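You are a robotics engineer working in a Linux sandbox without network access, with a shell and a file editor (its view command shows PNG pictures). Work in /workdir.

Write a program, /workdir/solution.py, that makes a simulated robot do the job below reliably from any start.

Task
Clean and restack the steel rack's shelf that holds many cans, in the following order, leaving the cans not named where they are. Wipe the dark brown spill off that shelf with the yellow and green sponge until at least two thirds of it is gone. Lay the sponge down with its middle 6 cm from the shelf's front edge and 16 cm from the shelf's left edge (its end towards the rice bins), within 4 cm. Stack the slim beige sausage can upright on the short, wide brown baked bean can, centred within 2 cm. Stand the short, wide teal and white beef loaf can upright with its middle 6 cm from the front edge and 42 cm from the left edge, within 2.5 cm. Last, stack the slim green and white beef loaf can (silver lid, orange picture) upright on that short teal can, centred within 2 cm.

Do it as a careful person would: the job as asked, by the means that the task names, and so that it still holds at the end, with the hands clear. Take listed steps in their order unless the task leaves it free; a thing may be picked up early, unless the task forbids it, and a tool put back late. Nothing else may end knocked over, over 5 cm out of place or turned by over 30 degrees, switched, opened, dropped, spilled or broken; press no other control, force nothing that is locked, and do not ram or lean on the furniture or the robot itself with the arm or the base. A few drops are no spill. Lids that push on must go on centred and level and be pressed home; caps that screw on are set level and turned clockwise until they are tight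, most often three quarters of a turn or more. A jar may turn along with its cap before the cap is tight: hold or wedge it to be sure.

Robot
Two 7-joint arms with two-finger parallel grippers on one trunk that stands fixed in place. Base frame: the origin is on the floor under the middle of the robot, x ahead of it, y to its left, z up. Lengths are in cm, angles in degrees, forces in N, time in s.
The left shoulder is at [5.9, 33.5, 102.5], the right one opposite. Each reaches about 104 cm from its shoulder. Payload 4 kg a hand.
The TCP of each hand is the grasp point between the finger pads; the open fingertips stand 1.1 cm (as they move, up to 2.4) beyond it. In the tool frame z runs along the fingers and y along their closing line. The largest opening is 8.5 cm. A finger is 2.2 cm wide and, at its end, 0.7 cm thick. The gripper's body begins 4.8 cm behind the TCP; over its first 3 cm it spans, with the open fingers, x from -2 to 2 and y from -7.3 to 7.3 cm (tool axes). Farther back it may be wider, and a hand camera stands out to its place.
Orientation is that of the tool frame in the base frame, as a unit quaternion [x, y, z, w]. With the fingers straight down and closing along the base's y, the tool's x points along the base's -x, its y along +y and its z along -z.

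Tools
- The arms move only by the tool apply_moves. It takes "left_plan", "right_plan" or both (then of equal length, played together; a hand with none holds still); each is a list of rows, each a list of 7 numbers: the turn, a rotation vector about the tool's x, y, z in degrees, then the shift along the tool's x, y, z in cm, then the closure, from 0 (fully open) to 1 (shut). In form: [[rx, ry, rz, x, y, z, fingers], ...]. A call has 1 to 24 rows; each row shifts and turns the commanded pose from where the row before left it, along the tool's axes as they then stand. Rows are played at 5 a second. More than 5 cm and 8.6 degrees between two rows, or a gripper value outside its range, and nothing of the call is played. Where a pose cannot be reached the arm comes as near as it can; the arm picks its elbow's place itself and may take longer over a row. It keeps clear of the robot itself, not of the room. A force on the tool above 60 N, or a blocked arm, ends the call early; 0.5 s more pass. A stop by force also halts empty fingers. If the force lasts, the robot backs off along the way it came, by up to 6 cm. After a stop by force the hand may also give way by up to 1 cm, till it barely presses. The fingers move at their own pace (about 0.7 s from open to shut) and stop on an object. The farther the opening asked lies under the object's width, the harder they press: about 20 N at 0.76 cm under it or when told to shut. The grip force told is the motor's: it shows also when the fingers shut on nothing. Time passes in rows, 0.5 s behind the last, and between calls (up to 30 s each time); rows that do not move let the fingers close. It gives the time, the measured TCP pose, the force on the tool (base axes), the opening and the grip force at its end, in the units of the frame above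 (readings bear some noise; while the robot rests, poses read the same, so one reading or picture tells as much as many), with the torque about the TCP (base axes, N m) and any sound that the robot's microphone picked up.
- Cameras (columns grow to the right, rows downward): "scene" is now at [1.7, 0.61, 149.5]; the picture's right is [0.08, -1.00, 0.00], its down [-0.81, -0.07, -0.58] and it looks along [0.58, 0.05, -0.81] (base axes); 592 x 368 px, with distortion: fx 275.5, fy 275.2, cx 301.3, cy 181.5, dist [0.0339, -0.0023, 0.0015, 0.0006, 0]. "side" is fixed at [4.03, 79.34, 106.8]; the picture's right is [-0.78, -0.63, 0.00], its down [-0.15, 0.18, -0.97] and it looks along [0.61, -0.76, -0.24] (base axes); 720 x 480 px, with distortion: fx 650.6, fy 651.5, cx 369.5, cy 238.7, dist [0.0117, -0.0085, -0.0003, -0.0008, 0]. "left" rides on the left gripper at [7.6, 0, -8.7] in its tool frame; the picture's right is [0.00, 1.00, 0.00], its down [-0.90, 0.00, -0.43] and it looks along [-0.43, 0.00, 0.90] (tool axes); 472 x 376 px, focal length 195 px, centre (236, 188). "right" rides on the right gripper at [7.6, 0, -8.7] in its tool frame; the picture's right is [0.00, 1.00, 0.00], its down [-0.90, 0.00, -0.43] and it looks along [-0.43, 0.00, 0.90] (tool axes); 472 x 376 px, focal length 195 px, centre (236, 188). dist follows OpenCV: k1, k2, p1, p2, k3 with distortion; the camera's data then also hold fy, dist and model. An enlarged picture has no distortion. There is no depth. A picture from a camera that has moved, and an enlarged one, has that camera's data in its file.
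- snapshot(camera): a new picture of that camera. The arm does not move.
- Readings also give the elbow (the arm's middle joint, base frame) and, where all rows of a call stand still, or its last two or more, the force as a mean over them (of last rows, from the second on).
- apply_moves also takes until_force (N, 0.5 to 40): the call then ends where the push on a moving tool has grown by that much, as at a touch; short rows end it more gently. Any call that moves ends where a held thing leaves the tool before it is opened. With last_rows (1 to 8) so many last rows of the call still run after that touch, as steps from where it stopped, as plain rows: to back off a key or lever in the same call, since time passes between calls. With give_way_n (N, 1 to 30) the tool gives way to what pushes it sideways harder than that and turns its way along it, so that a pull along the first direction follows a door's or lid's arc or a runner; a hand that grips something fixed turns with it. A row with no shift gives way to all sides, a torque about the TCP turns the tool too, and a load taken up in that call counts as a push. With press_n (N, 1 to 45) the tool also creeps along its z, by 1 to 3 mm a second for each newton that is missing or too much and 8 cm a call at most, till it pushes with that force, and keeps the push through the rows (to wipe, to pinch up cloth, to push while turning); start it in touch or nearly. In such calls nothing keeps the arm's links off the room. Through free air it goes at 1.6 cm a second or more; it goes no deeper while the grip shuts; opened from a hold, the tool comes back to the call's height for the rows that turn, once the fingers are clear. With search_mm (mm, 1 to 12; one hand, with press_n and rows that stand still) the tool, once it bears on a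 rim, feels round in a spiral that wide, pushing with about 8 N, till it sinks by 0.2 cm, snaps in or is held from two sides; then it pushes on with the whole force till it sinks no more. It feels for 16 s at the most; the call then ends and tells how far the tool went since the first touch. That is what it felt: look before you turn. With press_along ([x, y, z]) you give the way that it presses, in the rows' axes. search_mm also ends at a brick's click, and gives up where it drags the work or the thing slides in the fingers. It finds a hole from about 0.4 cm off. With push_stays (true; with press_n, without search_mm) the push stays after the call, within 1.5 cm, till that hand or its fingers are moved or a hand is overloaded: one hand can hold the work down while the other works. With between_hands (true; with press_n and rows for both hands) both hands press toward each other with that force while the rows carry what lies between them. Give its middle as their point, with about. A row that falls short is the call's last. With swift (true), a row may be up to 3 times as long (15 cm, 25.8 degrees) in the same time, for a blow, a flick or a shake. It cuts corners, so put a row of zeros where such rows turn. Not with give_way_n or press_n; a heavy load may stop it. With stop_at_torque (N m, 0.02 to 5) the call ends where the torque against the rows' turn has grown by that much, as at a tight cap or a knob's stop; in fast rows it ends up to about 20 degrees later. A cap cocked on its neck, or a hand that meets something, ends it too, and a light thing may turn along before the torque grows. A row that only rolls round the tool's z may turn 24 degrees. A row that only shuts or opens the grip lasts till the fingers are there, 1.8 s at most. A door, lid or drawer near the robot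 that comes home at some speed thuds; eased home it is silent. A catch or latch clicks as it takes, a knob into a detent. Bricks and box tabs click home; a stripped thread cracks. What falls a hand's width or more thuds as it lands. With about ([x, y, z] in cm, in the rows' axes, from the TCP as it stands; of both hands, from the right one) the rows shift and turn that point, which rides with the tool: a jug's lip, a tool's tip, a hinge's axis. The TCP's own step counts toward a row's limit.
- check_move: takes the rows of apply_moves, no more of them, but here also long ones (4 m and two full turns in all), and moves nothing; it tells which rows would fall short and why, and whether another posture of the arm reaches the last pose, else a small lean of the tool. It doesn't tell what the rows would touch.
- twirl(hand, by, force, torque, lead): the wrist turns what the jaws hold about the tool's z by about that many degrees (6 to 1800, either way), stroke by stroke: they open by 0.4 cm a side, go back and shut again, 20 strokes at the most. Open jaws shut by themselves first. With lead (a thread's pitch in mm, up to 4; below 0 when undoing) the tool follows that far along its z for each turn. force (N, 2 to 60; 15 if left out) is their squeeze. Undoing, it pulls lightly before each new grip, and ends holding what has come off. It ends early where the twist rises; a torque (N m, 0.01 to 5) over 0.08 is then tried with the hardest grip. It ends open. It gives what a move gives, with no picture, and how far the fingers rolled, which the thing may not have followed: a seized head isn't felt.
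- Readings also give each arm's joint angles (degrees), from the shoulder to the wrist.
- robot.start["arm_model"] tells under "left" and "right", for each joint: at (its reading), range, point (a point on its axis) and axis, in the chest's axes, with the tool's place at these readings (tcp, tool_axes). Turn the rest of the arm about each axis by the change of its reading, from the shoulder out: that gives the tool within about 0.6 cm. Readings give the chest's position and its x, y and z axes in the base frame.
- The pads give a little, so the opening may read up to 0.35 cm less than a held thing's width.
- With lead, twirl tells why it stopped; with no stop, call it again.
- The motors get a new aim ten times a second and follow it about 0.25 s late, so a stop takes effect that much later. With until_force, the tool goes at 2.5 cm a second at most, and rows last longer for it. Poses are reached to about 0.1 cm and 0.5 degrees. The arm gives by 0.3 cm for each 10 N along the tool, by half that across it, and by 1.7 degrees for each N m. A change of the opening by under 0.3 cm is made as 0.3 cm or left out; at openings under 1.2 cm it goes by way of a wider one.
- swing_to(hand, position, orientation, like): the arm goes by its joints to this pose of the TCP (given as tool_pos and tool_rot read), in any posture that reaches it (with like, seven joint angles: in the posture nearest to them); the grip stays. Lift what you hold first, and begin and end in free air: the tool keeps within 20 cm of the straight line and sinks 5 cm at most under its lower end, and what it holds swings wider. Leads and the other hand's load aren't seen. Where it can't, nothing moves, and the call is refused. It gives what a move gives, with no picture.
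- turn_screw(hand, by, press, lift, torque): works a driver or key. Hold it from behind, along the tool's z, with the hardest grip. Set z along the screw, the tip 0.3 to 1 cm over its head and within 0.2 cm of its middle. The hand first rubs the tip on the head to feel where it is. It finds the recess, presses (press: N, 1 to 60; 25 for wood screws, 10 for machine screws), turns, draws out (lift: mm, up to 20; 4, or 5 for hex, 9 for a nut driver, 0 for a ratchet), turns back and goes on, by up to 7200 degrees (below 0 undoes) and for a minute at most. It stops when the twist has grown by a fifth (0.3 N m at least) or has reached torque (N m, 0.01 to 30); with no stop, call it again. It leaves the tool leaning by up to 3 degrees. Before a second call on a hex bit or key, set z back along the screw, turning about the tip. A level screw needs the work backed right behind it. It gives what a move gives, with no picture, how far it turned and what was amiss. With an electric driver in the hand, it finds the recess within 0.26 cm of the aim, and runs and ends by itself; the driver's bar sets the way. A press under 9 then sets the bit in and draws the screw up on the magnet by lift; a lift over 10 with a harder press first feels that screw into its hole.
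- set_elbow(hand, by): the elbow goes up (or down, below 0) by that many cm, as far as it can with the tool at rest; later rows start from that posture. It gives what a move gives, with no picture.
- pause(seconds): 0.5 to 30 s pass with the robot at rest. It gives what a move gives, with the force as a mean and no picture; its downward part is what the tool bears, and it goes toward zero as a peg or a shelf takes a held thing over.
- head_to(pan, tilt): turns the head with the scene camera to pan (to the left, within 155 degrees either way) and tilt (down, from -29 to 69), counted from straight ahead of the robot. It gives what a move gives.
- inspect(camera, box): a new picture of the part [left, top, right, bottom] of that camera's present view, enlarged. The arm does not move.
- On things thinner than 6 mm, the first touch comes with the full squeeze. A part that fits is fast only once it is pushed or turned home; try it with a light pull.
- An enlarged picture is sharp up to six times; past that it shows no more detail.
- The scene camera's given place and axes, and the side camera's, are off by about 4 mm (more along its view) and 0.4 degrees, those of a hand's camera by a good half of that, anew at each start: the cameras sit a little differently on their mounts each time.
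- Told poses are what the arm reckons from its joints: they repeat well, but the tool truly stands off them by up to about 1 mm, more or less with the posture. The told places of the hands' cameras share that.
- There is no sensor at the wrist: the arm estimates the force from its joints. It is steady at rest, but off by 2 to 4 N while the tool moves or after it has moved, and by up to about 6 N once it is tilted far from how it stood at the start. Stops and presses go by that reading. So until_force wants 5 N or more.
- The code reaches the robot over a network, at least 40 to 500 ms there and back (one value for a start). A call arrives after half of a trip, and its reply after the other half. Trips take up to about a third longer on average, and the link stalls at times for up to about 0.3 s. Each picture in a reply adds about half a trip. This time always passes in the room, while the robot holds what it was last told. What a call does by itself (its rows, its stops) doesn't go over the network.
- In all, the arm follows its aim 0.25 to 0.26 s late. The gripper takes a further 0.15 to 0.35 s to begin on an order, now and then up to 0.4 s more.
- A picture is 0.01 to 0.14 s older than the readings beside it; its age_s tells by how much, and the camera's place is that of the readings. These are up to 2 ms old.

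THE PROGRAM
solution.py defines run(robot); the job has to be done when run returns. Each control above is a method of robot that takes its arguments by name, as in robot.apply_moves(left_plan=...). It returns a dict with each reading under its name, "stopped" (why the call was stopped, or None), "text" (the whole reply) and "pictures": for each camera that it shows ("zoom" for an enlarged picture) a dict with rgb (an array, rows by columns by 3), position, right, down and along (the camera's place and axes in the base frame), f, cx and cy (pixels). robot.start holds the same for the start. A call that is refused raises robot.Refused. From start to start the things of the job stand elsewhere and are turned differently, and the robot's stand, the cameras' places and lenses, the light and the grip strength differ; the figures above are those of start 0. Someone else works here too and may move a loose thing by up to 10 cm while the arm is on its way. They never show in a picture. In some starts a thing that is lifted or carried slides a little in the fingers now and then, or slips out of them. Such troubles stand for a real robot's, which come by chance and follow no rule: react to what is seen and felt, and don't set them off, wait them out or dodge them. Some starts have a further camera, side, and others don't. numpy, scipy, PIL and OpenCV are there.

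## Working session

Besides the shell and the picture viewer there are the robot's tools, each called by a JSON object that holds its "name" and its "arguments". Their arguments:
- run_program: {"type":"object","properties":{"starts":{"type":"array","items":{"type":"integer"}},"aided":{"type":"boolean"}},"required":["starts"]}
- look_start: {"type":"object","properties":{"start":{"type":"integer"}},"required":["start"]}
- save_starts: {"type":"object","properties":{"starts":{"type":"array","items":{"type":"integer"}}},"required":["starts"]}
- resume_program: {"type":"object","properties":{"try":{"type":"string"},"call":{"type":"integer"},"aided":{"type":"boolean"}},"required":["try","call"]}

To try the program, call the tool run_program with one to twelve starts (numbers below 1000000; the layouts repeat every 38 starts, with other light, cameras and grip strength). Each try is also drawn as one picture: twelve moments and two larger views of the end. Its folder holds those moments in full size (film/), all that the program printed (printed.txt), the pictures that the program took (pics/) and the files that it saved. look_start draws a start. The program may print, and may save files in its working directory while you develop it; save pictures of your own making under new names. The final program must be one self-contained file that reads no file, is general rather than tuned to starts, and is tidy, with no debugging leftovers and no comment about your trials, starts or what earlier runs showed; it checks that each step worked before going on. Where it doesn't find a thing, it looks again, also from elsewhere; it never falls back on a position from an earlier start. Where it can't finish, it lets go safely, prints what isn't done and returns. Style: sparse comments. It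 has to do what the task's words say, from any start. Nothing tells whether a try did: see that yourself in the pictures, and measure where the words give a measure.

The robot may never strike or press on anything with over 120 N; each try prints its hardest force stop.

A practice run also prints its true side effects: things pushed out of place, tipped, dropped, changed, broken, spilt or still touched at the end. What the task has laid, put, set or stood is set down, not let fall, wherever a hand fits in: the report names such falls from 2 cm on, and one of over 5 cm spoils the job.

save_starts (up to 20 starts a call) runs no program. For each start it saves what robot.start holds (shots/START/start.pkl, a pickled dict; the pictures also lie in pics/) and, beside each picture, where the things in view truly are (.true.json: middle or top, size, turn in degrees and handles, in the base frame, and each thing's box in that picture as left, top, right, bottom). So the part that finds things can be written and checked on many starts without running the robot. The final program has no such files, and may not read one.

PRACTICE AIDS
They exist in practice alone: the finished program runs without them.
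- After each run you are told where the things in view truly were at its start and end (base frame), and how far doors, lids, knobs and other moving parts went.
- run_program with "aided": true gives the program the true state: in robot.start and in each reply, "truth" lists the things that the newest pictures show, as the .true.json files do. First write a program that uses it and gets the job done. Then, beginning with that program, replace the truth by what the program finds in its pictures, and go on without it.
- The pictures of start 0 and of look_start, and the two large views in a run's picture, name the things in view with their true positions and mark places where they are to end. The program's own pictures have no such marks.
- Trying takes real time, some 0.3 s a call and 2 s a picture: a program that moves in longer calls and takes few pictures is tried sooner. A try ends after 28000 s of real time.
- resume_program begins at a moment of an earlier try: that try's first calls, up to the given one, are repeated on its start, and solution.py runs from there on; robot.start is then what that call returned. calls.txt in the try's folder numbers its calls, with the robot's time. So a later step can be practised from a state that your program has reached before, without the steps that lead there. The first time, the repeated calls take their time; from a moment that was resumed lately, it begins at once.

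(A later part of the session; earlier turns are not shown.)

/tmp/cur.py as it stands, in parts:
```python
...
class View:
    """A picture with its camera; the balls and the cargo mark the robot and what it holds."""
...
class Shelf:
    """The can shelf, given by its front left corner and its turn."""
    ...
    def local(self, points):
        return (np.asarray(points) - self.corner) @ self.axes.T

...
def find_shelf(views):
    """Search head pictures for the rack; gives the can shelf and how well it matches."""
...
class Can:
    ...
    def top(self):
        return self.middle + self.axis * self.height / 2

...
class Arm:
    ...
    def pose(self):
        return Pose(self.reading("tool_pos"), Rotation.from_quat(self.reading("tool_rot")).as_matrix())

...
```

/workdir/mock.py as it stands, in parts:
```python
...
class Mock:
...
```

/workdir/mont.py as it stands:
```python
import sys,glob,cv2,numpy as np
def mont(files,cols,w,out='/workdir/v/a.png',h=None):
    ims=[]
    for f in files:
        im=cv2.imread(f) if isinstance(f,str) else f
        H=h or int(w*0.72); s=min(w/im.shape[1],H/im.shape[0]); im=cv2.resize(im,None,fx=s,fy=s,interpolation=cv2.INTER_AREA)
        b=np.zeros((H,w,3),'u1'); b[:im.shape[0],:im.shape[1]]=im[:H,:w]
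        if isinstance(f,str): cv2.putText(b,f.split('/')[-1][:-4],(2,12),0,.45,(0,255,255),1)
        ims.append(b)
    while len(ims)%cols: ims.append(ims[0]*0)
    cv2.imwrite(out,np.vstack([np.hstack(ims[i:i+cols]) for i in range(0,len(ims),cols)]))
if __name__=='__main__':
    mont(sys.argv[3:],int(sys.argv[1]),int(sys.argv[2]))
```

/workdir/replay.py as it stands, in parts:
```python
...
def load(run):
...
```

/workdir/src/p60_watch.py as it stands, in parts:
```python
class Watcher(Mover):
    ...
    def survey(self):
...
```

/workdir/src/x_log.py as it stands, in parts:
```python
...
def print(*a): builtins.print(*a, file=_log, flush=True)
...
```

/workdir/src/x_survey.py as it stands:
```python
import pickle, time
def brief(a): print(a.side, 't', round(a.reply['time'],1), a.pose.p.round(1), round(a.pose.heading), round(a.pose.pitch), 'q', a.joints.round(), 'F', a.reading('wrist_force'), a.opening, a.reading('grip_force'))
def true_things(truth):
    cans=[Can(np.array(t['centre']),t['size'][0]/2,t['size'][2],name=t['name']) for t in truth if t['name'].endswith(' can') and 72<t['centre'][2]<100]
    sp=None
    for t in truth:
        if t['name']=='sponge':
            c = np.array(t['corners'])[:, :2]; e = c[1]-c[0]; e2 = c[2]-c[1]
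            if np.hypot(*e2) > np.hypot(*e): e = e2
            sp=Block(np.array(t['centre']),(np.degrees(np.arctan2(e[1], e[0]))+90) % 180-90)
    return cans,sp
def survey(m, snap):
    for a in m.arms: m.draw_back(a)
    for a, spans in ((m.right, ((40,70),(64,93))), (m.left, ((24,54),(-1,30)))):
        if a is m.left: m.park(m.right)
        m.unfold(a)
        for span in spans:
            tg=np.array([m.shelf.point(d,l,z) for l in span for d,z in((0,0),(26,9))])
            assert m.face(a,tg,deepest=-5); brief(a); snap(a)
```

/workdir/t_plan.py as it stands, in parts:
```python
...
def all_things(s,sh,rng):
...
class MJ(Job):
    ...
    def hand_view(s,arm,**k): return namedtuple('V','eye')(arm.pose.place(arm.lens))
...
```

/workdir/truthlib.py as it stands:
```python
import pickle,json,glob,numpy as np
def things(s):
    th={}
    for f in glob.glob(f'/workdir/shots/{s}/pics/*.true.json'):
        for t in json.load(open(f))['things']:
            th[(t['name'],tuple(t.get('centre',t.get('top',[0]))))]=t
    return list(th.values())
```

{"name": "run_program", "arguments": {"starts": [6081,6082,6084,6085,6087,6088,6090,6091,6093,6094,6096,6099]}}

```text
start 6081: the program ran to its end; ended at 247 s after 185 calls; force stops 0; side effects: none; picture: runs/021_start6081/film.png
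truly, at the start (base frame, cm): sponge middle [77.2, 24.1, 73.8]; rack can shelf top [80.0, -1.0, 72.2], turned -90.0 degrees; sausage can middle [76.3, -24.8, 76.6], turned -54.0 degrees; baked bean can middle [81.3, -12.7, 75.9], turned -175.0 degrees; family size beef loaf can middle [79.6, -31.7, 76.1], turned -116.0 degrees; small beef loaf can middle [82.0, 14.5, 76.6], turned -82.0 degrees; scoop well glass lid middle [18.9, 66.3, 80.0], turned to -0.0 degrees (shut 0.0, open 122.0); red rice glass lid middle [59.0, 66.4, 80.0], turned to -0.0 degrees (shut 0.0, open 122.0)
truly, at the end (base frame, cm): sponge middle [70.2, 28.9, 73.8]; rack can shelf top [80.0, -1.0, 72.2], turned -90.0 degrees; sausage can middle [81.3, -12.8, 84.1], turned -18.0 degrees; baked bean can middle [81.3, -12.7, 75.9], turned -175.0 degrees; family size beef loaf can middle [71.1, 2.8, 76.1], turned -100.0 degrees; small beef loaf can middle [70.9, 2.8, 84.4], turned -96.0 degrees; tomato sardine can middle [81.8, 38.5, 76.6], turned 21.0 degrees; green pea can middle [82.4, 3.6, 76.6], turned -61.0 degrees; brine sardine can middle [88.0, 25.9, 76.6], turned -41.0 degrees; mixed pea can middle [88.7, -28.2, 76.6], turned -68.0 degrees; soy sauce sardine can middle [88.5, 10.0, 76.6], turned -53.0 degrees; chilli sardine can middle [88.4, 34.1, 76.6], turned -83.0 degrees; tuna can middle [89.3, -41.7, 75.1], turned -121.0 degrees; brine sardine can middle [89.2, -1.0, 76.6], turned -49.0 degrees; vermicelli pack middle [67.8, 38.5, 50.1], turned 0.0 degrees; soy sauce pouch middle [68.0, -18.2, 47.7], turned -90.0 degrees
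truly, parts that move: scoop well glass lid turns from 0 (shut) to 122 (open) degrees: -0 at the start, -0 to -0 on the way, -0 at the end; red rice glass lid turns from 0 (shut) to 122 (open) degrees: -0 at the start, -0 to -0 on the way, -0 at the end

start 6082: the program ran to its end; ended at 228 s after 163 calls; force stops 0; side effects: none; picture: runs/021_start6082/film.png
truly, at the start (base frame, cm): sponge middle [66.2, 34.1, 73.8]; rack can shelf top [75.1, 4.1, 72.2], turned -90.0 degrees; sausage can middle [71.3, -19.8, 76.6], turned -54.0 degrees; baked bean can middle [78.0, -7.5, 75.9], turned 89.0 degrees; family size beef loaf can middle [74.6, -26.7, 76.1], turned -116.0 degrees; small beef loaf can middle [77.0, 19.5, 76.6], turned -82.0 degrees; tomato mackerel can middle [81.6, 0.8, 110.8], turned -85.0 degrees; green pea can middle [77.4, 8.7, 76.6], turned -61.0 degrees; tomato sardine can middle [76.8, 43.6, 76.6], turned 21.0 degrees; brine sardine can middle [83.0, 30.9, 76.6], turned -41.0 degrees
truly, at the end (base frame, cm): sponge middle [65.0, 33.8, 73.8]; rack can shelf top [75.1, 4.1, 72.2], turned -90.0 degrees; sausage can middle [77.7, -7.6, 84.1], turned -18.0 degrees; baked bean can middle [78.0, -7.5, 75.9], turned 89.0 degrees; family size beef loaf can middle [66.0, 7.9, 76.1], turned -100.0 degrees; small beef loaf can middle [65.9, 7.9, 84.4], turned -82.0 degrees; green pea can middle [77.4, 8.7, 76.6], turned -61.0 degrees; tuna can middle [84.3, -36.7, 75.1], turned -121.0 degrees; soy sauce sardine can middle [83.5, 15.1, 76.6], turned -53.0 degrees; mixed pea can middle [83.7, -23.2, 76.6], turned -68.0 degrees; brine sardine can middle [84.2, 4.0, 76.6], turned -49.0 degrees; stick broom middle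 [78.5, -47.3, 49.5], turned -99.0 degrees; brine sardine can middle [83.0, 30.9, 76.6], turned -41.0 degrees; tomato sardine can middle [76.8, 43.6, 76.6], turned 21.0 degrees; stick broom middle [84.2, -49.6, 49.5], turned -90.0 degrees; chilli sardine can middle [83.4, 39.1, 76.6], turned -83.0 degrees
truly, parts that move: red rice glass lid turns from 0 (shut) to 122 (open) degrees: -0 at the start, -0 to -0 on the way, -0 at the end

start 6084: the program ran to its end; ended at 277 s after 187 calls; force stops 0; side effects: none; picture: runs/021_start6084/film.png
truly, at the start (base frame, cm): sponge middle [75.6, 36.8, 73.8]; rack can shelf top [80.1, 9.0, 72.2], turned -90.0 degrees; sausage can middle [76.3, -14.8, 76.6], turned -54.0 degrees; baked bean can middle [81.0, -0.8, 75.9], turned -177.0 degrees; family size beef loaf can middle [79.6, -21.7, 76.1], turned -116.0 degrees; small beef loaf can middle [82.0, 24.5, 76.6], turned -82.0 degrees; scoop well glass lid middle [18.9, 76.3, 80.0], turned to -0.0 degrees (shut 0.0, open 122.0); red rice glass lid middle [59.0, 76.4, 80.0], turned to -0.0 degrees (shut 0.0, open 122.0); tomato mackerel can middle [86.6, 5.8, 110.8], turned -85.0 degrees; empty sticky rice well lid middle [18.9, 107.4, 89.9], turned to -0.0 degrees (shut 0.0, open 80.0); mixed pea can middle [88.7, -18.2, 76.6], turned -68.0 degrees
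truly, at the end (base frame, cm): sponge middle [70.4, 39.1, 73.8]; rack can shelf top [80.1, 9.0, 72.2], turned -90.0 degrees; sausage can middle [80.9, -0.7, 84.1], turned -13.0 degrees; baked bean can middle [81.0, -0.8, 75.9], turned -177.0 degrees; family size beef loaf can middle [70.9, 12.9, 76.1], turned -100.0 degrees; small beef loaf can middle [70.8, 12.9, 84.4], turned -81.0 degrees; tomato sardine can middle [81.8, 48.5, 76.6], turned 21.0 degrees; green pea can middle [82.4, 13.6, 76.6], turned -61.0 degrees; brine sardine can middle [88.0, 35.9, 76.6], turned -41.0 degrees; mixed pea can middle [88.7, -18.2, 76.6], turned -68.0 degrees; soy sauce sardine can middle [88.5, 20.0, 76.6], turned -53.0 degrees; chilli sardine can middle [88.4, 44.1, 76.6], turned -83.0 degrees; tuna can middle [89.3, -31.7, 75.1], turned -121.0 degrees; soy sauce pouch middle [68.0, -8.2, 47.7], turned -90.0 degrees; brine sardine can middle [89.2, 9.0, 76.6], turned -49.0 degrees; vermicelli pack middle [67.8, 48.5, 50.1], turned 0.0 degrees
truly, parts that move: scoop well glass lid turns from 0 (shut) to 122 (open) degrees: -0 at the start, -0 to -0 on the way, -0 at the end; red rice glass lid turns from 0 (shut) to 122 (open) degrees: -0 at the start, -0 to -0 on the way, -0 at the end; empty sticky rice well lid turns from 0 (shut) to 80 (open) degrees: -0 at the start, -0 to -0 on the way, -0 at the end

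start 6085: the program ran to its end; ended at 318 s after 193 calls; force stops 0; side effects: none; picture: runs/021_start6085/film.png
truly, at the start (base frame, cm): sponge middle [75.6, 34.2, 73.8]; rack can shelf top [85.1, 4.0, 72.2], turned -90.0 degrees; sausage can middle [81.3, -19.8, 76.6], turned -54.0 degrees; baked bean can middle [86.0, -10.2, 75.9], turned -60.0 degrees; family size beef loaf can middle [84.6, -26.7, 76.1], turned -116.0 degrees; small beef loaf can middle [87.0, 19.5, 76.6], turned -82.0 degrees
truly, at the end (base frame, cm): sponge middle [75.1, 33.7, 73.8]; rack can shelf top [85.1, 4.0, 72.2], turned -90.0 degrees; sausage can middle [86.2, -10.2, 84.1], turned -27.0 degrees; baked bean can middle [86.1, -10.2, 75.9], turned -60.0 degrees; family size beef loaf can middle [75.9, 7.8, 76.1], turned -117.0 degrees; small beef loaf can middle [75.9, 7.7, 84.4], turned -82.0 degrees; tomato sardine can middle [86.8, 43.5, 76.6], turned 21.0 degrees; green pea can middle [87.4, 8.6, 76.6], turned -61.0 degrees; brine sardine can middle [93.0, 30.9, 76.6], turned -41.0 degrees; mixed pea can middle [93.7, -23.2, 76.6], turned -68.0 degrees; tuna can middle [94.3, -36.7, 75.1], turned -121.0 degrees; soy sauce sardine can middle [93.5, 15.0, 76.6], turned -53.0 degrees; chilli sardine can middle [93.4, 39.1, 76.6], turned -83.0 degrees; brine sardine can middle [94.2, 4.0, 76.6], turned -49.0 degrees; stick broom middle [88.4, -47.3, 49.5], turned -99.0 degrees; vermicelli pack middle [72.8, 43.5, 50.1], turned 0.0 degrees
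truly, parts that move: scoop well glass lid turns from 0 (shut) to 122 (open) degrees: -0 at the start, -0 to -0 on the way, -0 at the end; red rice glass lid turns from 0 (shut) to 122 (open) degrees: -0 at the start, -0 to -0 on the way, -0 at the end

start 6087: the program ran to its end; ended at 273 s after 168 calls; force stops 0; side effects: none; picture: runs/021_start6087/film.png
truly, at the start (base frame, cm): sponge middle [59.2, 33.2, 73.8]; rack can shelf top [70.0, -1.0, 72.2], turned -90.0 degrees; sausage can middle [66.3, -24.8, 76.6], turned -54.0 degrees; baked bean can middle [72.7, -12.8, 75.9], turned -34.0 degrees; family size beef loaf can middle [69.6, -31.7, 76.1], turned -116.0 degrees; small beef loaf can middle [72.0, 14.5, 76.6], turned -82.0 degrees; tomato sardine can middle [71.8, 38.5, 76.6], turned 21.0 degrees; tomato mackerel can middle [76.6, -4.2, 110.8], turned -85.0 degrees; brine sardine can middle [78.0, 25.9, 76.6], turned -41.0 degrees; green pea can middle [72.4, 3.6, 76.6], turned -61.0 degrees; soy sauce sardine can middle [78.5, 10.0, 76.6], turned -53.0 degrees; chilli sardine can middle [78.4, 34.1, 76.6], turned -83.0 degrees; mixed pea can middle [78.7, -28.2, 76.6], turned -68.0 degrees; brine sardine can middle [79.2, -1.0, 76.6], turned -49.0 degrees
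truly, at the end (base frame, cm): sponge middle [60.3, 28.9, 73.8]; rack can shelf top [70.0, -1.0, 72.2], turned -90.0 degrees; sausage can middle [72.6, -12.8, 84.1], turned -18.0 degrees; baked bean can middle [72.7, -12.8, 75.9], turned -34.0 degrees; family size beef loaf can middle [60.9, 2.9, 76.1], turned -100.0 degrees; small beef loaf can middle [60.9, 3.0, 84.4], turned -81.0 degrees; green pea can middle [72.4, 3.6, 76.6], turned -61.0 degrees; tuna can middle [79.3, -41.7, 75.1], turned -121.0 degrees; mixed pea can middle [78.7, -28.2, 76.6], turned -68.0 degrees; soy sauce sardine can middle [78.5, 10.0, 76.6], turned -53.0 degrees; brine sardine can middle [78.0, 25.9, 76.6], turned -41.0 degrees; tomato sardine can middle [71.8, 38.5, 76.6], turned 21.0 degrees; brine sardine can middle [79.2, -1.0, 76.6], turned -49.0 degrees; stick broom middle [73.4, -52.3, 49.5], turned -99.0 degrees; chilli sardine can middle [78.4, 34.1, 76.6], turned -83.0 degrees; coconut milk pouch middle [63.7, -37.3, 47.7], turned -90.0 degrees
truly, parts that move: red rice glass lid turns from 0 (shut) to 122 (open) degrees: -0 at the start, -0 to -0 on the way, -0 at the end; scoop well glass lid turns from 0 (shut) to 122 (open) degrees: -0 at the start, -0 to -0 on the way, -0 at the end

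start 6088: the program ran to its end; ended at 280 s after 198 calls; force stops 0; side effects: none; picture: runs/021_start6088/film.png
truly, at the start (base frame, cm): sponge middle [73.6, 33.2, 73.8]; rack can shelf top [85.1, 4.0, 72.2], turned -90.0 degrees; sausage can middle [81.3, -19.8, 76.6], turned -54.0 degrees; baked bean can middle [86.6, -9.1, 75.9], turned -91.0 degrees; family size beef loaf can middle [84.6, -26.7, 76.1], turned -116.0 degrees; small beef loaf can middle [87.0, 19.5, 76.6], turned -82.0 degrees
truly, at the end (base frame, cm): sponge middle [75.4, 34.1, 73.8]; rack can shelf top [85.1, 4.0, 72.2], turned -90.0 degrees; sausage can middle [86.4, -9.1, 84.1], turned -23.0 degrees; baked bean can middle [86.6, -9.1, 75.9], turned -91.0 degrees; family size beef loaf can middle [76.2, 8.2, 76.1], turned -102.0 degrees; small beef loaf can middle [76.1, 7.8, 84.4], turned -81.0 degrees; tomato sardine can middle [86.8, 43.5, 76.6], turned 21.0 degrees; brine sardine can middle [93.0, 30.9, 76.6], turned -41.0 degrees; green pea can middle [87.4, 8.6, 76.6], turned -61.0 degrees; mixed pea can middle [93.7, -23.2, 76.6], turned -68.0 degrees; soy sauce sardine can middle [93.5, 15.0, 76.6], turned -53.0 degrees; tuna can middle [94.3, -36.7, 75.1], turned -121.0 degrees; chilli sardine can middle [93.4, 39.1, 76.6], turned -83.0 degrees; vermicelli pack middle [72.8, 43.5, 50.1], turned 0.0 degrees; brine sardine can middle [94.2, 4.0, 76.6], turned -49.0 degrees; stick broom middle [88.4, -47.3, 49.5], turned -99.0 degrees
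truly, parts that move: scoop well glass lid turns from 0 (shut) to 122 (open) degrees: -0 at the start, -0 to -0 on the way, -0 at the end; red rice glass lid turns from 0 (shut) to 122 (open) degrees: -0 at the start, -0 to -0 on the way, -0 at the end

start 6090: the program ran to its end; ended at 30 s after 12 calls; force stops 0; side effects: sponge was laid on the spill, not wiped over it; picture: runs/021_start6090/film.png
truly, at the start (base frame, cm): sponge middle [66.1, 17.0, 73.8]; rack can shelf top [75.1, -0.9, 72.2], turned -90.0 degrees; sausage can middle [71.3, -24.8, 76.6], turned -54.0 degrees; baked bean can middle [76.5, -11.1, 75.9], turned -95.0 degrees; family size beef loaf can middle [74.6, -31.7, 76.1], turned -116.0 degrees; small beef loaf can middle [77.0, 14.5, 76.6], turned -82.0 degrees; tomato mackerel can middle [81.6, -4.2, 110.8], turned -85.0 degrees; tomato sardine can middle [76.8, 38.6, 76.6], turned 21.0 degrees; brine sardine can middle [83.0, 25.9, 76.6], turned -41.0 degrees; green pea can middle [77.4, 3.7, 76.6], turned -61.0 degrees; mixed pea can middle [83.7, -28.2, 76.6], turned -68.0 degrees; chilli sardine can middle [83.4, 34.1, 76.6], turned -83.0 degrees; soy sauce sardine can middle [83.5, 10.1, 76.6], turned -53.0 degrees
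truly, at the end (base frame, cm): sponge middle [66.1, 17.0, 73.8]; rack can shelf top [75.1, -0.9, 72.2], turned -90.0 degrees; sausage can middle [71.3, -24.8, 76.6], turned -54.0 degrees; baked bean can middle [76.5, -11.1, 75.9], turned -95.0 degrees; family size beef loaf can middle [74.6, -31.7, 76.1], turned -116.0 degrees; small beef loaf can middle [77.0, 14.5, 76.6], turned -82.0 degrees; tuna can middle [84.3, -41.7, 75.1], turned -121.0 degrees; mixed pea can middle [83.7, -28.2, 76.6], turned -68.0 degrees; stick broom middle [78.5, -52.3, 49.5], turned -99.0 degrees; red rice glass lid middle [54.0, 66.4, 80.0], turned to -0.0 degrees (shut 0.0, open 122.0); scoop well glass lid middle [13.9, 66.3, 80.0], turned to -0.0 degrees (shut 0.0, open 122.0); coconut milk pouch middle [68.7, -37.3, 47.7], turned -90.0 degrees; tomato sardine can middle [76.8, 38.6, 76.6], turned 21.0 degrees; stick broom middle [84.2, -54.6, 49.5], turned -90.0 degrees
truly, parts that move: red rice glass lid turns from 0 (shut) to 122 (open) degrees: -0 at the start, -0 to -0 on the way, -0 at the end; scoop well glass lid turns from 0 (shut) to 122 (open) degrees: -0 at the start, -0 to -0 on the way, -0 at the end
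Stopped: no free way for the right arm. Not done: wipe the spill; put the sponge in its place; stack the sausage can on the baked bean can; put the teal beef loaf can in its place; stack the green beef loaf can on the teal beef loaf can.

start 6091: the program ran to its end; ended at 267 s after 173 calls; force stops 0; side effects: none; picture: runs/021_start6091/film.png
truly, at the start (base frame, cm): sponge middle [56.2, 36.1, 73.8]; rack can shelf top [65.1, 4.0, 72.2], turned -90.0 degrees; sausage can middle [61.3, -19.8, 76.6], turned -54.0 degrees; baked bean can middle [65.9, -11.1, 75.9], turned -91.0 degrees; family size beef loaf can middle [64.6, -26.7, 76.1], turned -116.0 degrees; small beef loaf can middle [67.0, 19.5, 76.6], turned -82.0 degrees; tomato mackerel can middle [71.6, 0.8, 110.8], turned -85.0 degrees
truly, at the end (base frame, cm): sponge middle [55.4, 33.6, 73.8]; rack can shelf top [65.1, 4.0, 72.2], turned -90.0 degrees; sausage can middle [65.8, -11.2, 84.1], turned -27.0 degrees; baked bean can middle [65.9, -11.1, 75.9], turned -91.0 degrees; family size beef loaf can middle [56.0, 7.9, 76.1], turned -100.0 degrees; small beef loaf can middle [55.8, 7.9, 84.4], turned -69.0 degrees; green pea can middle [67.4, 8.6, 76.6], turned -61.0 degrees; mixed pea can middle [73.7, -23.2, 76.6], turned -68.0 degrees; tuna can middle [74.3, -36.7, 75.1], turned -121.0 degrees; soy sauce sardine can middle [73.5, 15.0, 76.6], turned -53.0 degrees; brine sardine can middle [73.0, 30.9, 76.6], turned -41.0 degrees; brine sardine can middle [74.2, 4.0, 76.6], turned -49.0 degrees; tomato sardine can middle [66.8, 43.5, 76.6], turned 21.0 degrees; chilli sardine can middle [73.4, 39.1, 76.6], turned -83.0 degrees; stick broom middle [68.4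, -47.3, 49.5], turned -99.0 degrees; ketchup pouch middle [56.6, -22.5, 46.8], turned -85.0 degrees
truly, parts that move: red rice glass lid turns from 0 (shut) to 122 (open) degrees: -0 at the start, -0 to -0 on the way, -0 at the end

start 6093: the program ran to its end; ended at 245 s after 173 calls; force stops 0; side effects: none; picture: runs/021_start6093/film.png
truly, at the start (base frame, cm): sponge middle [75.3, 30.6, 73.8]; rack can shelf top [85.1, 4.0, 72.2], turned -90.0 degrees; sausage can middle [81.3, -19.8, 76.6], turned -54.0 degrees; baked bean can middle [87.9, -9.3, 75.9], turned 3.0 degrees; family size beef loaf can middle [84.6, -26.7, 76.1], turned -116.0 degrees; small beef loaf can middle [87.0, 19.5, 76.6], turned -82.0 degrees
truly, at the end (base frame, cm): sponge middle [75.1, 34.1, 73.8]; rack can shelf top [85.1, 4.0, 72.2], turned -90.0 degrees; sausage can middle [87.8, -9.4, 84.1], turned -55.0 degrees; baked bean can middle [87.9, -9.3, 75.9], turned 3.0 degrees; family size beef loaf can middle [75.9, 7.8, 76.1], turned -97.0 degrees; small beef loaf can middle [75.8, 8.1, 84.4], turned -82.0 degrees; tomato sardine can middle [86.8, 43.5, 76.6], turned 21.0 degrees; green pea can middle [87.4, 8.6, 76.6], turned -61.0 degrees; brine sardine can middle [93.0, 30.9, 76.6], turned -41.0 degrees; soy sauce sardine can middle [93.5, 15.0, 76.6], turned -53.0 degrees; chilli sardine can middle [93.4, 39.1, 76.6], turned -83.0 degrees; tuna can middle [94.3, -36.7, 75.1], turned -121.0 degrees; mixed pea can middle [93.7, -23.2, 76.6], turned -68.0 degrees; vermicelli pack middle [72.8, 43.5, 50.1], turned 0.0 degrees; brine sardine can middle [94.2, 4.0, 76.6], turned -49.0 degrees; stick broom middle [88.4, -47.3,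 49.5], turned -99.0 degrees
truly, parts that move: scoop well glass lid turns from 0 (shut) to 122 (open) degrees: -0 at the start, -0 to -0 on the way, -0 at the end; red rice glass lid turns from 0 (shut) to 122 (open) degrees: -0 at the start, -0 to -0 on the way, -0 at the end

start 6094: the program ran to its end; ended at 265 s after 192 calls; force stops 0; side effects: none; picture: runs/021_start6094/film.png
truly, at the start (base frame, cm): sponge middle [68.6, 28.6, 73.8]; rack can shelf top [80.1, 4.0, 72.2], turned -90.0 degrees; sausage can middle [76.3, -19.8, 76.6], turned -54.0 degrees; baked bean can middle [81.0, -10.2, 75.9], turned -60.0 degrees; family size beef loaf can middle [79.6, -26.7, 76.1], turned -116.0 degrees; small beef loaf can middle [82.0, 19.5, 76.6], turned -82.0 degrees; tomato mackerel can middle [86.6, 0.8, 110.8], turned -85.0 degrees
truly, at the end (base frame, cm): sponge middle [70.3, 33.9, 73.8]; rack can shelf top [80.1, 4.0, 72.2], turned -90.0 degrees; sausage can middle [81.1, -10.2, 84.1], turned -31.0 degrees; baked bean can middle [81.1, -10.2, 75.9], turned -60.0 degrees; family size beef loaf can middle [70.9, 7.9, 76.1], turned -97.0 degrees; small beef loaf can middle [71.1, 8.1, 84.4], turned -82.0 degrees; tomato sardine can middle [81.8, 43.5, 76.6], turned 21.0 degrees; green pea can middle [82.4, 8.6, 76.6], turned -61.0 degrees; brine sardine can middle [88.0, 30.9, 76.6], turned -41.0 degrees; soy sauce sardine can middle [88.5, 15.0, 76.6], turned -53.0 degrees; chilli sardine can middle [88.4, 39.1, 76.6], turned -83.0 degrees; brine sardine can middle [89.2, 4.0, 76.6], turned -49.0 degrees; vermicelli pack middle [67.8, 43.5, 50.1], turned 0.0 degrees; mixed pea can middle [88.7, -23.2, 76.6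], turned -68.0 degrees; soy sauce pouch middle [68.0, -13.2, 47.7], turned -90.0 degrees; cane vinegar pouch middle [67.8, -3.6, 47.5], turned -90.0 degrees
truly, parts that move: scoop well glass lid turns from 0 (shut) to 122 (open) degrees: -0 at the start, -0 to -0 on the way, -0 at the end; red rice glass lid turns from 0 (shut) to 122 (open) degrees: -0 at the start, -0 to -0 on the way, -0 at the end

start 6096: the program ran to its end; ended at 248 s after 165 calls; force stops 0; side effects: none; picture: runs/021_start6096/film.png
truly, at the start (base frame, cm): sponge middle [60.6, 21.2, 73.8]; rack can shelf top [70.0, -1.0, 72.2], turned -90.0 degrees; sausage can middle [66.3, -24.8, 76.6], turned -54.0 degrees; baked bean can middle [72.5, -14.4, 75.9], turned -20.0 degrees; family size beef loaf can middle [69.6, -31.7, 76.1], turned -116.0 degrees; small beef loaf can middle [72.0, 14.5, 76.6], turned -82.0 degrees; tomato sardine can middle [71.8, 38.5, 76.6], turned 21.0 degrees; green pea can middle [72.4, 3.6, 76.6], turned -61.0 degrees; brine sardine can middle [78.0, 25.9, 76.6], turned -41.0 degrees; tomato mackerel can middle [76.6, -4.2, 110.8], turned -85.0 degrees; soy sauce sardine can middle [78.5, 10.0, 76.6], turned -53.0 degrees; chilli sardine can middle [78.4, 34.1, 76.6], turned -83.0 degrees; brine sardine can middle [79.2, -1.0, 76.6], turned -49.0 degrees
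truly, at the end (base frame, cm): sponge middle [60.4, 29.0, 73.8]; rack can shelf top [70.0, -1.0, 72.2], turned -90.0 degrees; sausage can middle [72.4, -14.4, 84.1], turned -22.0 degrees; baked bean can middle [72.5, -14.4, 75.9], turned -20.0 degrees; family size beef loaf can middle [61.0, 3.0, 76.1], turned -100.0 degrees; small beef loaf can middle [60.9, 3.0, 84.4], turned -82.0 degrees; green pea can middle [72.4, 3.6, 76.6], turned -61.0 degrees; soy sauce sardine can middle [78.5, 10.0, 76.6], turned -53.0 degrees; brine sardine can middle [78.0, 25.9, 76.6], turned -41.0 degrees; tomato sardine can middle [71.8, 38.5, 76.6], turned 21.0 degrees; mixed pea can middle [78.7, -28.2, 76.6], turned -68.0 degrees; brine sardine can middle [79.2, -1.0, 76.6], turned -49.0 degrees; chilli sardine can middle [78.4, 34.1, 76.6], turned -83.0 degrees; soy sauce pouch middle [58.0, -18.2, 47.7], turned -90.0 degrees; cane vinegar pouch middle [57.8, -8.6, 47.5], turned -90.0 degrees; dark soy pouch middle [63.2, -17.8, 47.4], turned -90.0 degrees
truly, parts that move: red rice glass lid turns from 0 (shut) to 122 (open) degrees: -0 at the start, -0 to -0 on the way, -0 at the end; scoop well glass lid turns from 0 (shut) to 122 (open) degrees: -0 at the start, -0 to -0 on the way, -0 at the end

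start 6099: the program ran to its end; ended at 270 s after 196 calls; force stops 0; side effects: none; picture: runs/021_start6099/film.png
truly, at the start (base frame, cm): sponge middle [73.7, 16.9, 73.8]; rack can shelf top [85.1, -0.9, 72.2], turned -90.0 degrees; sausage can middle [81.3, -24.8, 76.6], turned -54.0 degrees; baked bean can middle [85.0, -11.4, 75.9], turned -179.0 degrees; family size beef loaf can middle [84.6, -31.7, 76.1], turned -116.0 degrees; small beef loaf can middle [87.0, 14.5, 76.6], turned -82.0 degrees
truly, at the end (base frame, cm): sponge middle [75.2, 28.8, 73.8]; rack can shelf top [85.1, -0.9, 72.2], turned -90.0 degrees; sausage can middle [84.9, -11.6, 84.1], turned -12.0 degrees; baked bean can middle [85.0, -11.4, 75.9], turned -179.0 degrees; family size beef loaf can middle [76.0, 2.8, 76.1], turned -108.0 degrees; small beef loaf can middle [76.0, 2.8, 84.4], turned -105.0 degrees; tomato sardine can middle [86.8, 38.6, 76.6], turned 21.0 degrees; green pea can middle [87.4, 3.7, 76.6], turned -61.0 degrees; brine sardine can middle [93.0, 25.9, 76.6], turned -41.0 degrees; mixed pea can middle [93.7, -28.2, 76.6], turned -68.0 degrees; soy sauce sardine can middle [93.5, 10.1, 76.6], turned -53.0 degrees; chilli sardine can middle [93.4, 34.1, 76.6], turned -83.0 degrees; tuna can middle [94.3, -41.7, 75.1], turned -121.0 degrees; brine sardine can middle [94.2, -1.0, 76.6], turned -49.0 degrees; soy sauce pouch middle [73.0, -18.2, 47.7], turned -90.0 degrees; vermicelli pack middle [72.8, 38.5, 50.1], turned 0.0 degrees
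truly, parts that move: scoop well glass lid turns from 0 (shut) to 122 (open) degrees: -0 at the start, -0 to -0 on the way, -0 at the end; red rice glass lid turns from 0 (shut) to 122 (open) degrees: -0 at the start, -0 to -0 on the way, -0 at the end
```

{"name": "save_starts", "arguments": {"starts": [6090]}}

```text
shots/6090: start.pkl, pics/000_scene.true.json, pics/000_right.true.json, pics/000_left.true.json, pics/000_side.true.json
```

```bash
cd /workdir && cat runs/021_start6090/calls.txt | tr '\n' ';'; ls runs/021_start6090/pics | grep png | tr '\n' ' '; cat > t_6090.py <<'E'
import json
from t_plan import *
import t_plan
def pic(p):
    j=json.load(open(p[:-4]+'.json')); j['rgb']=cv2.imread(p)[...,::-1]; return j
P=sorted(glob.glob('runs/021_start6090/pics/*.png'))
sc=[pic(p) for p in P if 'scene' in p]; print({k:v for k,v in sc[0].items() if k!='rgb'})
sh,match=find_shelf([View(p) for p in sc]); print(sh.corner.tolist(),sh.yaw,match)
for p in P:
    if 'right' in p:
        j=pic(p); print(p[-14:],j['position'],j['along'])
E
OMP_NUM_THREADS=1 python t_6090.py; python mont.py 3 480 $(ls runs/021_start6090/pics/*.png | grep -v "000_[lr]") runs/021_start6090/film/11*
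```

```text
1 1.4 s head_to;2 1.6 s snapshot;3 6.4 s apply_moves;4 8.8 s apply_moves;5 17.5 s swing_to;6 21.4 s apply_moves;7 23.9 s apply_moves;8 24.1 s snapshot;9 25.9 s apply_moves;10 26.1 s snapshot;11 30.0 s apply_moves;12 30.2 s snapshot;000_left.png 000_right.png 000_scene.png 000_side.png 002_scene.png 011_right.png 013_right.png 016_right.png {'position': [2.55, -0.21, 150.67], 'right': [-0.0256, -0.9997, 0.0], 'down': [-0.7176, 0.0184, -0.6962], 'along': [0.696, -0.0178, -0.7179], 'f': 278.0, 'cx': 301.3, 'cy': 181.5, 'fy': 277.8, 'dist': [0.0339, -0.0023, 0.0015, 0.0006, 0], 'model': 'radial', 'age_s': 0.044}
[59.9, 45.699999999999996, 72.2] 0.0 0.4650913875070682
/000_right.png [43.15, -19.59, 109.34] [0.4311, 0.0003, -0.9023]
/011_right.png [51.71, -6.29, 93.43] [0.4886, -0.0008, -0.8725]
/013_right.png [51.54, -18.37, 93.32] [0.4942, -0.0009, -0.8694]
/016_right.png [48.36, -43.52, 96.33] [0.4506, 0.2038, -0.8691]
```

View /workdir/v/a.png

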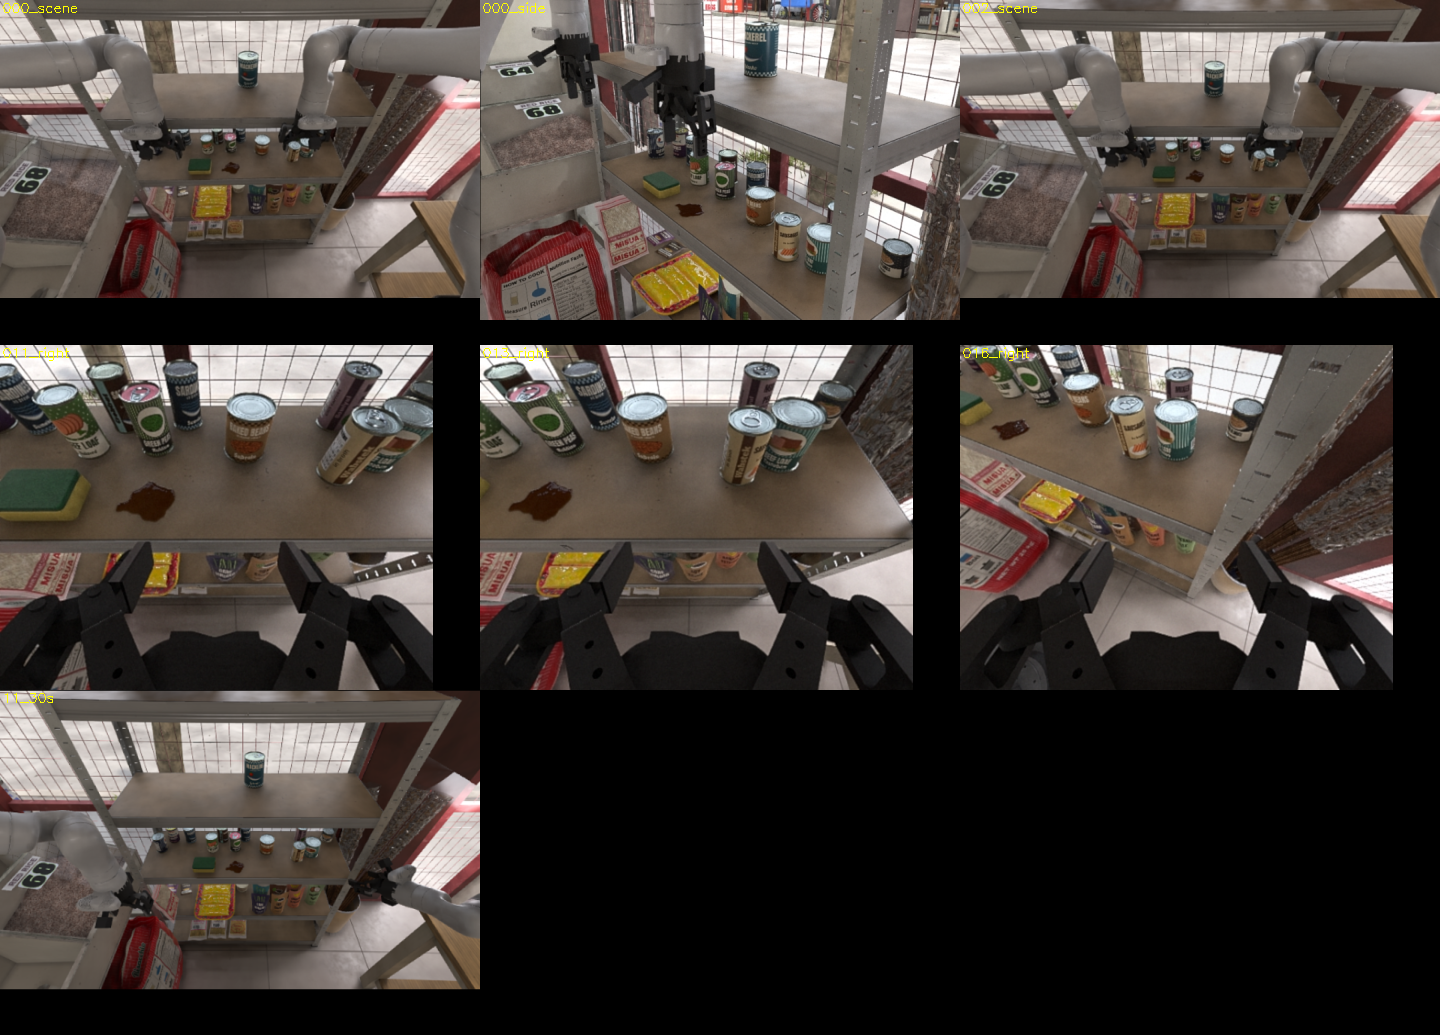

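```bash
cd /workdir && python - <<'E'
from truthlib import things
from collections import Counter
print(Counter((round(t['top'][0]-15),round(t['top'][1]+46)) for s in range(38) for t in things(s) if t['name']=='rack can shelf'))
E
cat > t_mc_survey.py <<'E'
import t_plan
from t_plan import *
bad=0; N=range(int(sys.argv[1]),int(sys.argv[2])); t0=time.time(); few=0
for n in N:
    s=n%38; rng=np.random.default_rng(n); top=[t for t in things(s) if t['name']=='rack can shelf'][0]['top']
    sh=Shelf(top[0]-15+rng.normal(0,.6),top[1]+46+rng.normal(0,.7),rng.normal(0,.4)) if n else Shelf(59.9,45.7)
    R=Mock(s if n else 6090,vars(t_plan)); m=MJ(R); t_plan.m=m; m.T=(sh,*all_things(s,sh,None)); m.ev=[]; V=[]
    def hv(arm): V.append('%s(%.0f,%.0f)%.0f/%.0f'%(arm.side[0],*sh.local(arm.pose.p)[:2],arm.pose.heading,arm.pose.pitch)); return MJ.hand_view(m,arm)
    m.hand_view=hv; t=time.time()
    try: m.survey(); res='ok'
    except Failed as e: res='FAIL '+str(e); bad+=1
    if res!='ok' or len(V)<6 or time.time()-t>8: print(n,'%.1f %.1f %.1f'%(*sh.corner[:2],sh.yaw),res,*V,'%.0fs'%(time.time()-t),flush=True)
print(bad,'of',len(N),'%.0fs'%(time.time()-t0))
E
export OMP_NUM_THREADS=1; (timeout 560 python t_mc_survey.py 0 130 > /tmp/a.txt 2>&1 &  timeout 560 python t_mc_survey.py 130 260 > /tmp/b.txt 2>&1; wait); cat /tmp/a.txt /tmp/b.txt | cut -c1-200 | tail -30
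```

```text
Counter({(65, 45): 9, (70, 50): 7, (60, 50): 6, (50, 50): 4, (65, 55): 3, (60, 45): 3, (55, 45): 3, (70, 45): 2, (65, 50): 1})
0 59.9 45.7 0.0 FAIL no free way for the right arm r(-6,52)0/35 r(-6,64)-0/35 r(-9,88)24/35 2s
3 61.3 48.2 0.2 FAIL no free way for the right arm r(-6,52)0/35 r(-6,68)-0/35 r(-9,88)24/35 2s
48 59.8 45.9 0.1 FAIL no free way for the right arm r(-6,52)0/35 r(-6,64)-0/35 r(-9,88)24/35 2s
3 of 130 207s
136 60.1 48.9 0.6 FAIL no free way for the right arm r(-6,52)0/35 r(-6,68)-0/35 r(-9,88)24/35 2s
1 of 130 205s
```

```bash
cd /workdir && ls && cat src/p50_mover.py
```

```text
avg.py
build.sh
ed.py
ev.py
final_v1.py
final_v2.py
iktest.py
mock.py
mont.py
pics
replay.py
runs
s_held.py
shots
solution.py
src
start0
summ.py
summ2.py
t_6090.py
t_bias.py
t_calib.py
t_cans.py
t_col.py
t_conf.py
t_conf2.py
t_draw.py
t_full_tight.py
t_grip.py
t_grip2.py
t_grip3.py
t_held.py
t_held2.py
t_ik.py
t_ik2.py
t_ik3.py
t_lab.py
t_lab2.py
t_mc_survey.py
t_null.py
t_ov.py
t_plan.py
t_rim.py
t_shelf.py
t_sp.py
t_stage.py
t_survey.py
t_tight.py
t_tight2.py
t_tight3.py
t_true.py
t_views.py
t_wb.py
t_wipe.py
truthlib.py
v


STAGE = 2.7


class Mover:
    """Brings the two arms to and around the shelf."""

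    def __init__(self, robot):
        self.robot = robot
        self.left, self.right = self.arms = Arm(robot, "left"), Arm(robot, "right")
        self.shelf, self.cans, self.sponge = None, [], None
        self.brush = 0.0

    def other(self, arm):
        return self.right if arm is self.left else self.left

    def things(self, without=None):
        return [thing for thing in (*self.cans, self.sponge) if thing and thing is not without]

    def space(self, arm):
        """The room that an empty hand has as things stand; an unseen shelf counts as full."""
        if self.cans:
            return Space(arm, self.shelf, self.things(), arm.opening, other=self.other(arm))
        unseen = Block(self.shelf.point(SHELF_DEPTH / 2, SHELF_WIDTH / 2, 5), self.shelf.yaw,
                       (SHELF_DEPTH, SHELF_WIDTH, 10))
        return Space(arm, self.shelf, [unseen], arm.opening, other=self.other(arm), margin=2.0)

    def workspace(self, arm, opening, without=None, load=()):
        """The room that an arm has once the other one has made way; the fingers' backs may brush things a little."""
        return Space(arm, self.shelf, self.things(without), opening - 2 * self.brush, load)

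    def draw_back(self, arm):
        """Take a hanging hand back in front of its shoulder."""
        home = arm.forward(FOLDED_JOINTS)[0].p
        arm.move(Pose(np.array([*home[:2], arm.pose.p[2]]), arm.pose.R), Pose(home, arm.pose.R), speed=20)

    def unfold(self, arm):
        """Roll the camera to the top, then raise the hand in the arm's own plane, short of the rack."""
        ahead = self.shelf.point(-7, SHELF_WIDTH / 2)[0] - arm.shoulder[0]
        inward = max(np.degrees(np.arccos(min(ahead / 55, 1))), 15)
        position = arm.pivots[0] + 55 * level(-arm.sign * inward)
        arm.swing(FOLDED_JOINTS + (inward, 0, 0, 0, 0, 0, 0))
        arm.move(Pose.aimed((*position[:2], SHELF_HEIGHT + 13), -arm.sign * inward, 30), speed=20)

    def park(self, arm):
        """Turn the hand outwards, away from the rack and from the other arm."""
        goal = Pose.from_wrist(arm.shoulder + (29, -arm.sign * 3, 6), arm.sign * 88, 14)
        route = self.space(arm).route(arm.joints, arm.pose, goal, tries=1500)
        if route is None:
            raise Failed(f"no free way for the {arm.side} arm")
        self.drive(arm, route[0])

    def drive(self, arm, waypoints):
        """Take a planned way and raise the elbow at its end."""
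        if not arm.pose.near(waypoints[-1], 0.3, 1.5):
            arm.move(*waypoints, speed=18)
            self.raise_elbow(arm)

    def raise_elbow(self, arm):
        arm.raise_elbow(self.space(arm).elbow_up(arm.joints, arm.pose))

    def stages(self, arm, waypoints):
        """Cut a way into pieces that take the hand only a few cm at a time where it is as low as the cans."""
        hand, stage, covered = hand_balls(arm.asked_opening), [], 0
        for a, b in zip([arm.pose, *waypoints], waypoints):
            poses = sweep([a, b], 0.5, 2)
            for pose in poses:
                depth, _, height = self.shelf.local(pose.place(hand[:, :3])).T
                low = np.any((depth > 0) & (height - hand[:, 3] < SLIM[1]))
                covered = covered + apart(a.p, b.p) / len(poses) if low else STAGE
                if covered > STAGE and apart(pose.p, waypoints[-1].p) > 0.7:
                    yield [*stage, pose]
                    stage, covered = [], 0
            stage.append(b)
        yield stage

    def lift_clear(self, arm):
        """Raise an empty hand over the cans, since one that has been moved may stand beside it."""
        lift = SHELF_HEIGHT + 13 - arm.pose.p[2]
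        for share, back in itertools.product((1, 0.6), (0, 4, 8)):
            above = arm.pose.backed(back, share * lift)
            if lift > 4 and self.space(arm).passable(arm.joints, [arm.pose, above]) is not None:
                arm.move(above, speed=8)
                return

    def viewpoints(self, arm, targets, deepest):
        """Poses from which the hand camera sees the target points, the best first."""
        centre = targets.mean(0)
        across = 4 * round(self.shelf.local(centre)[1] / 4)
        grid = itertools.product([depth for depth in (-13, -9, -5.5, -2, 2) if depth <= deepest],
                                 across + np.arange(-32, 33, 4), (10, 13), range(-60, 61, 12), (18, 26, 35))
        poses = [Pose.aimed(self.shelf.point(*place), heading, pitch) for *place, heading, pitch in grid]
        space = self.space(arm)
        poses = [pose for pose in poses if space.within_reach(pose, 1.0)]
        places, turns = np.array([pose.p for pose in poses]), np.array([pose.R for pose in poses])
        eyes = places + turns @ arm.lens
        seen = (targets - eyes[:, None]) @ turns @ arm.lens_axes.T
        x, y = (seen[..., k] / np.maximum(seen[..., 2], 0.1) for k in (0, 1))
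        outside = np.maximum(np.maximum(np.abs(x) - 1.1, np.maximum(-0.9 - y, y - 0.15)), 0).max(1)
        rays = eyes[:, None, None] + (targets - eyes[:, None])[:, :, None] * np.linspace(0.4, 0.95, 8)[:, None]
        blocked = np.zeros(seen.shape[:2], bool)
        for thing in self.things():
            if apart(thing.middle, centre) > 2.5:
                blocked |= (thing.distance(rays) < 0).any(2)
        twist = np.array([abs(pose.heading - 0.7 * arm.bearing(pose.p)) for pose in poses])
        cost = (8 * outside + 3 * blocked.mean(1) + 0.05 * np.abs(np.linalg.norm(eyes - centre, axis=1) - 24)
                + 0.5 * np.abs(x.mean(1)) + (twist / 75) ** 2 + 0.005 * np.linalg.norm(places - arm.pose.p, axis=1))
        for index in np.argsort(cost - [0.5 * arm.pose.near(pose, 1, 3) for pose in poses]):
            if outside[index] < 0.4 and space.clearance([poses[index]])[0] > 0.8:
                yield poses[index]

    def face(self, arm, targets, keep_off=None, deepest=2, unlike=()):
        """Point the hand camera at the targets; tells whether it could.

        The arm stays clear of the keep_off balls, and the camera away from where it was for the unlike views."""
        space = self.space(arm)

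        def clear(balls):
            return keep_off is None or (cdist(balls[:, :3], keep_off[:, :3])
                                        - balls[:, 3:] - keep_off[:, 3]).min() > 4

        poses = (pose for pose in self.viewpoints(arm, targets, deepest)
                 if all(apart(pose.place(arm.lens), view.eye) > 7 for view in unlike)
                 and clear(pose.place_balls(space.hand)))
        for pose in itertools.islice(poses, 40):
            route = space.route(arm.joints, arm.pose, pose, tries=15)
            if route and clear(arm.link_balls(arm.forward(space.elbow_up(route[1], pose))[1])):
                self.drive(arm, route[0])
                return True
        return False

    def make_way(self, arm, waypoints, spot):
        """Take the other arm out of this one's way, if possible to where it can watch the spot."""
        poses, hand = sweep([arm.pose, *waypoints], 3, 6), hand_balls(FULL_OPENING)
        followed = arm.follow(arm.joints, poses)
        needed = np.vstack([pose.place_balls(hand) for pose in poses] + ([followed[1]] if followed else []))
        foot = np.array([*spot[:2], SHELF_HEIGHT])
        targets = np.array([foot + 5 * level(heading) for heading in range(0, 360, 60)] + [spot + 10 * UP])
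        own_half = self.shelf.point(10, SHELF_WIDTH / 2 + arm.sign * np.array([20, 30]))
        if not any(self.face(self.other(arm), points, needed) for points in (targets, own_half)):
            self.park(self.other(arm))
```

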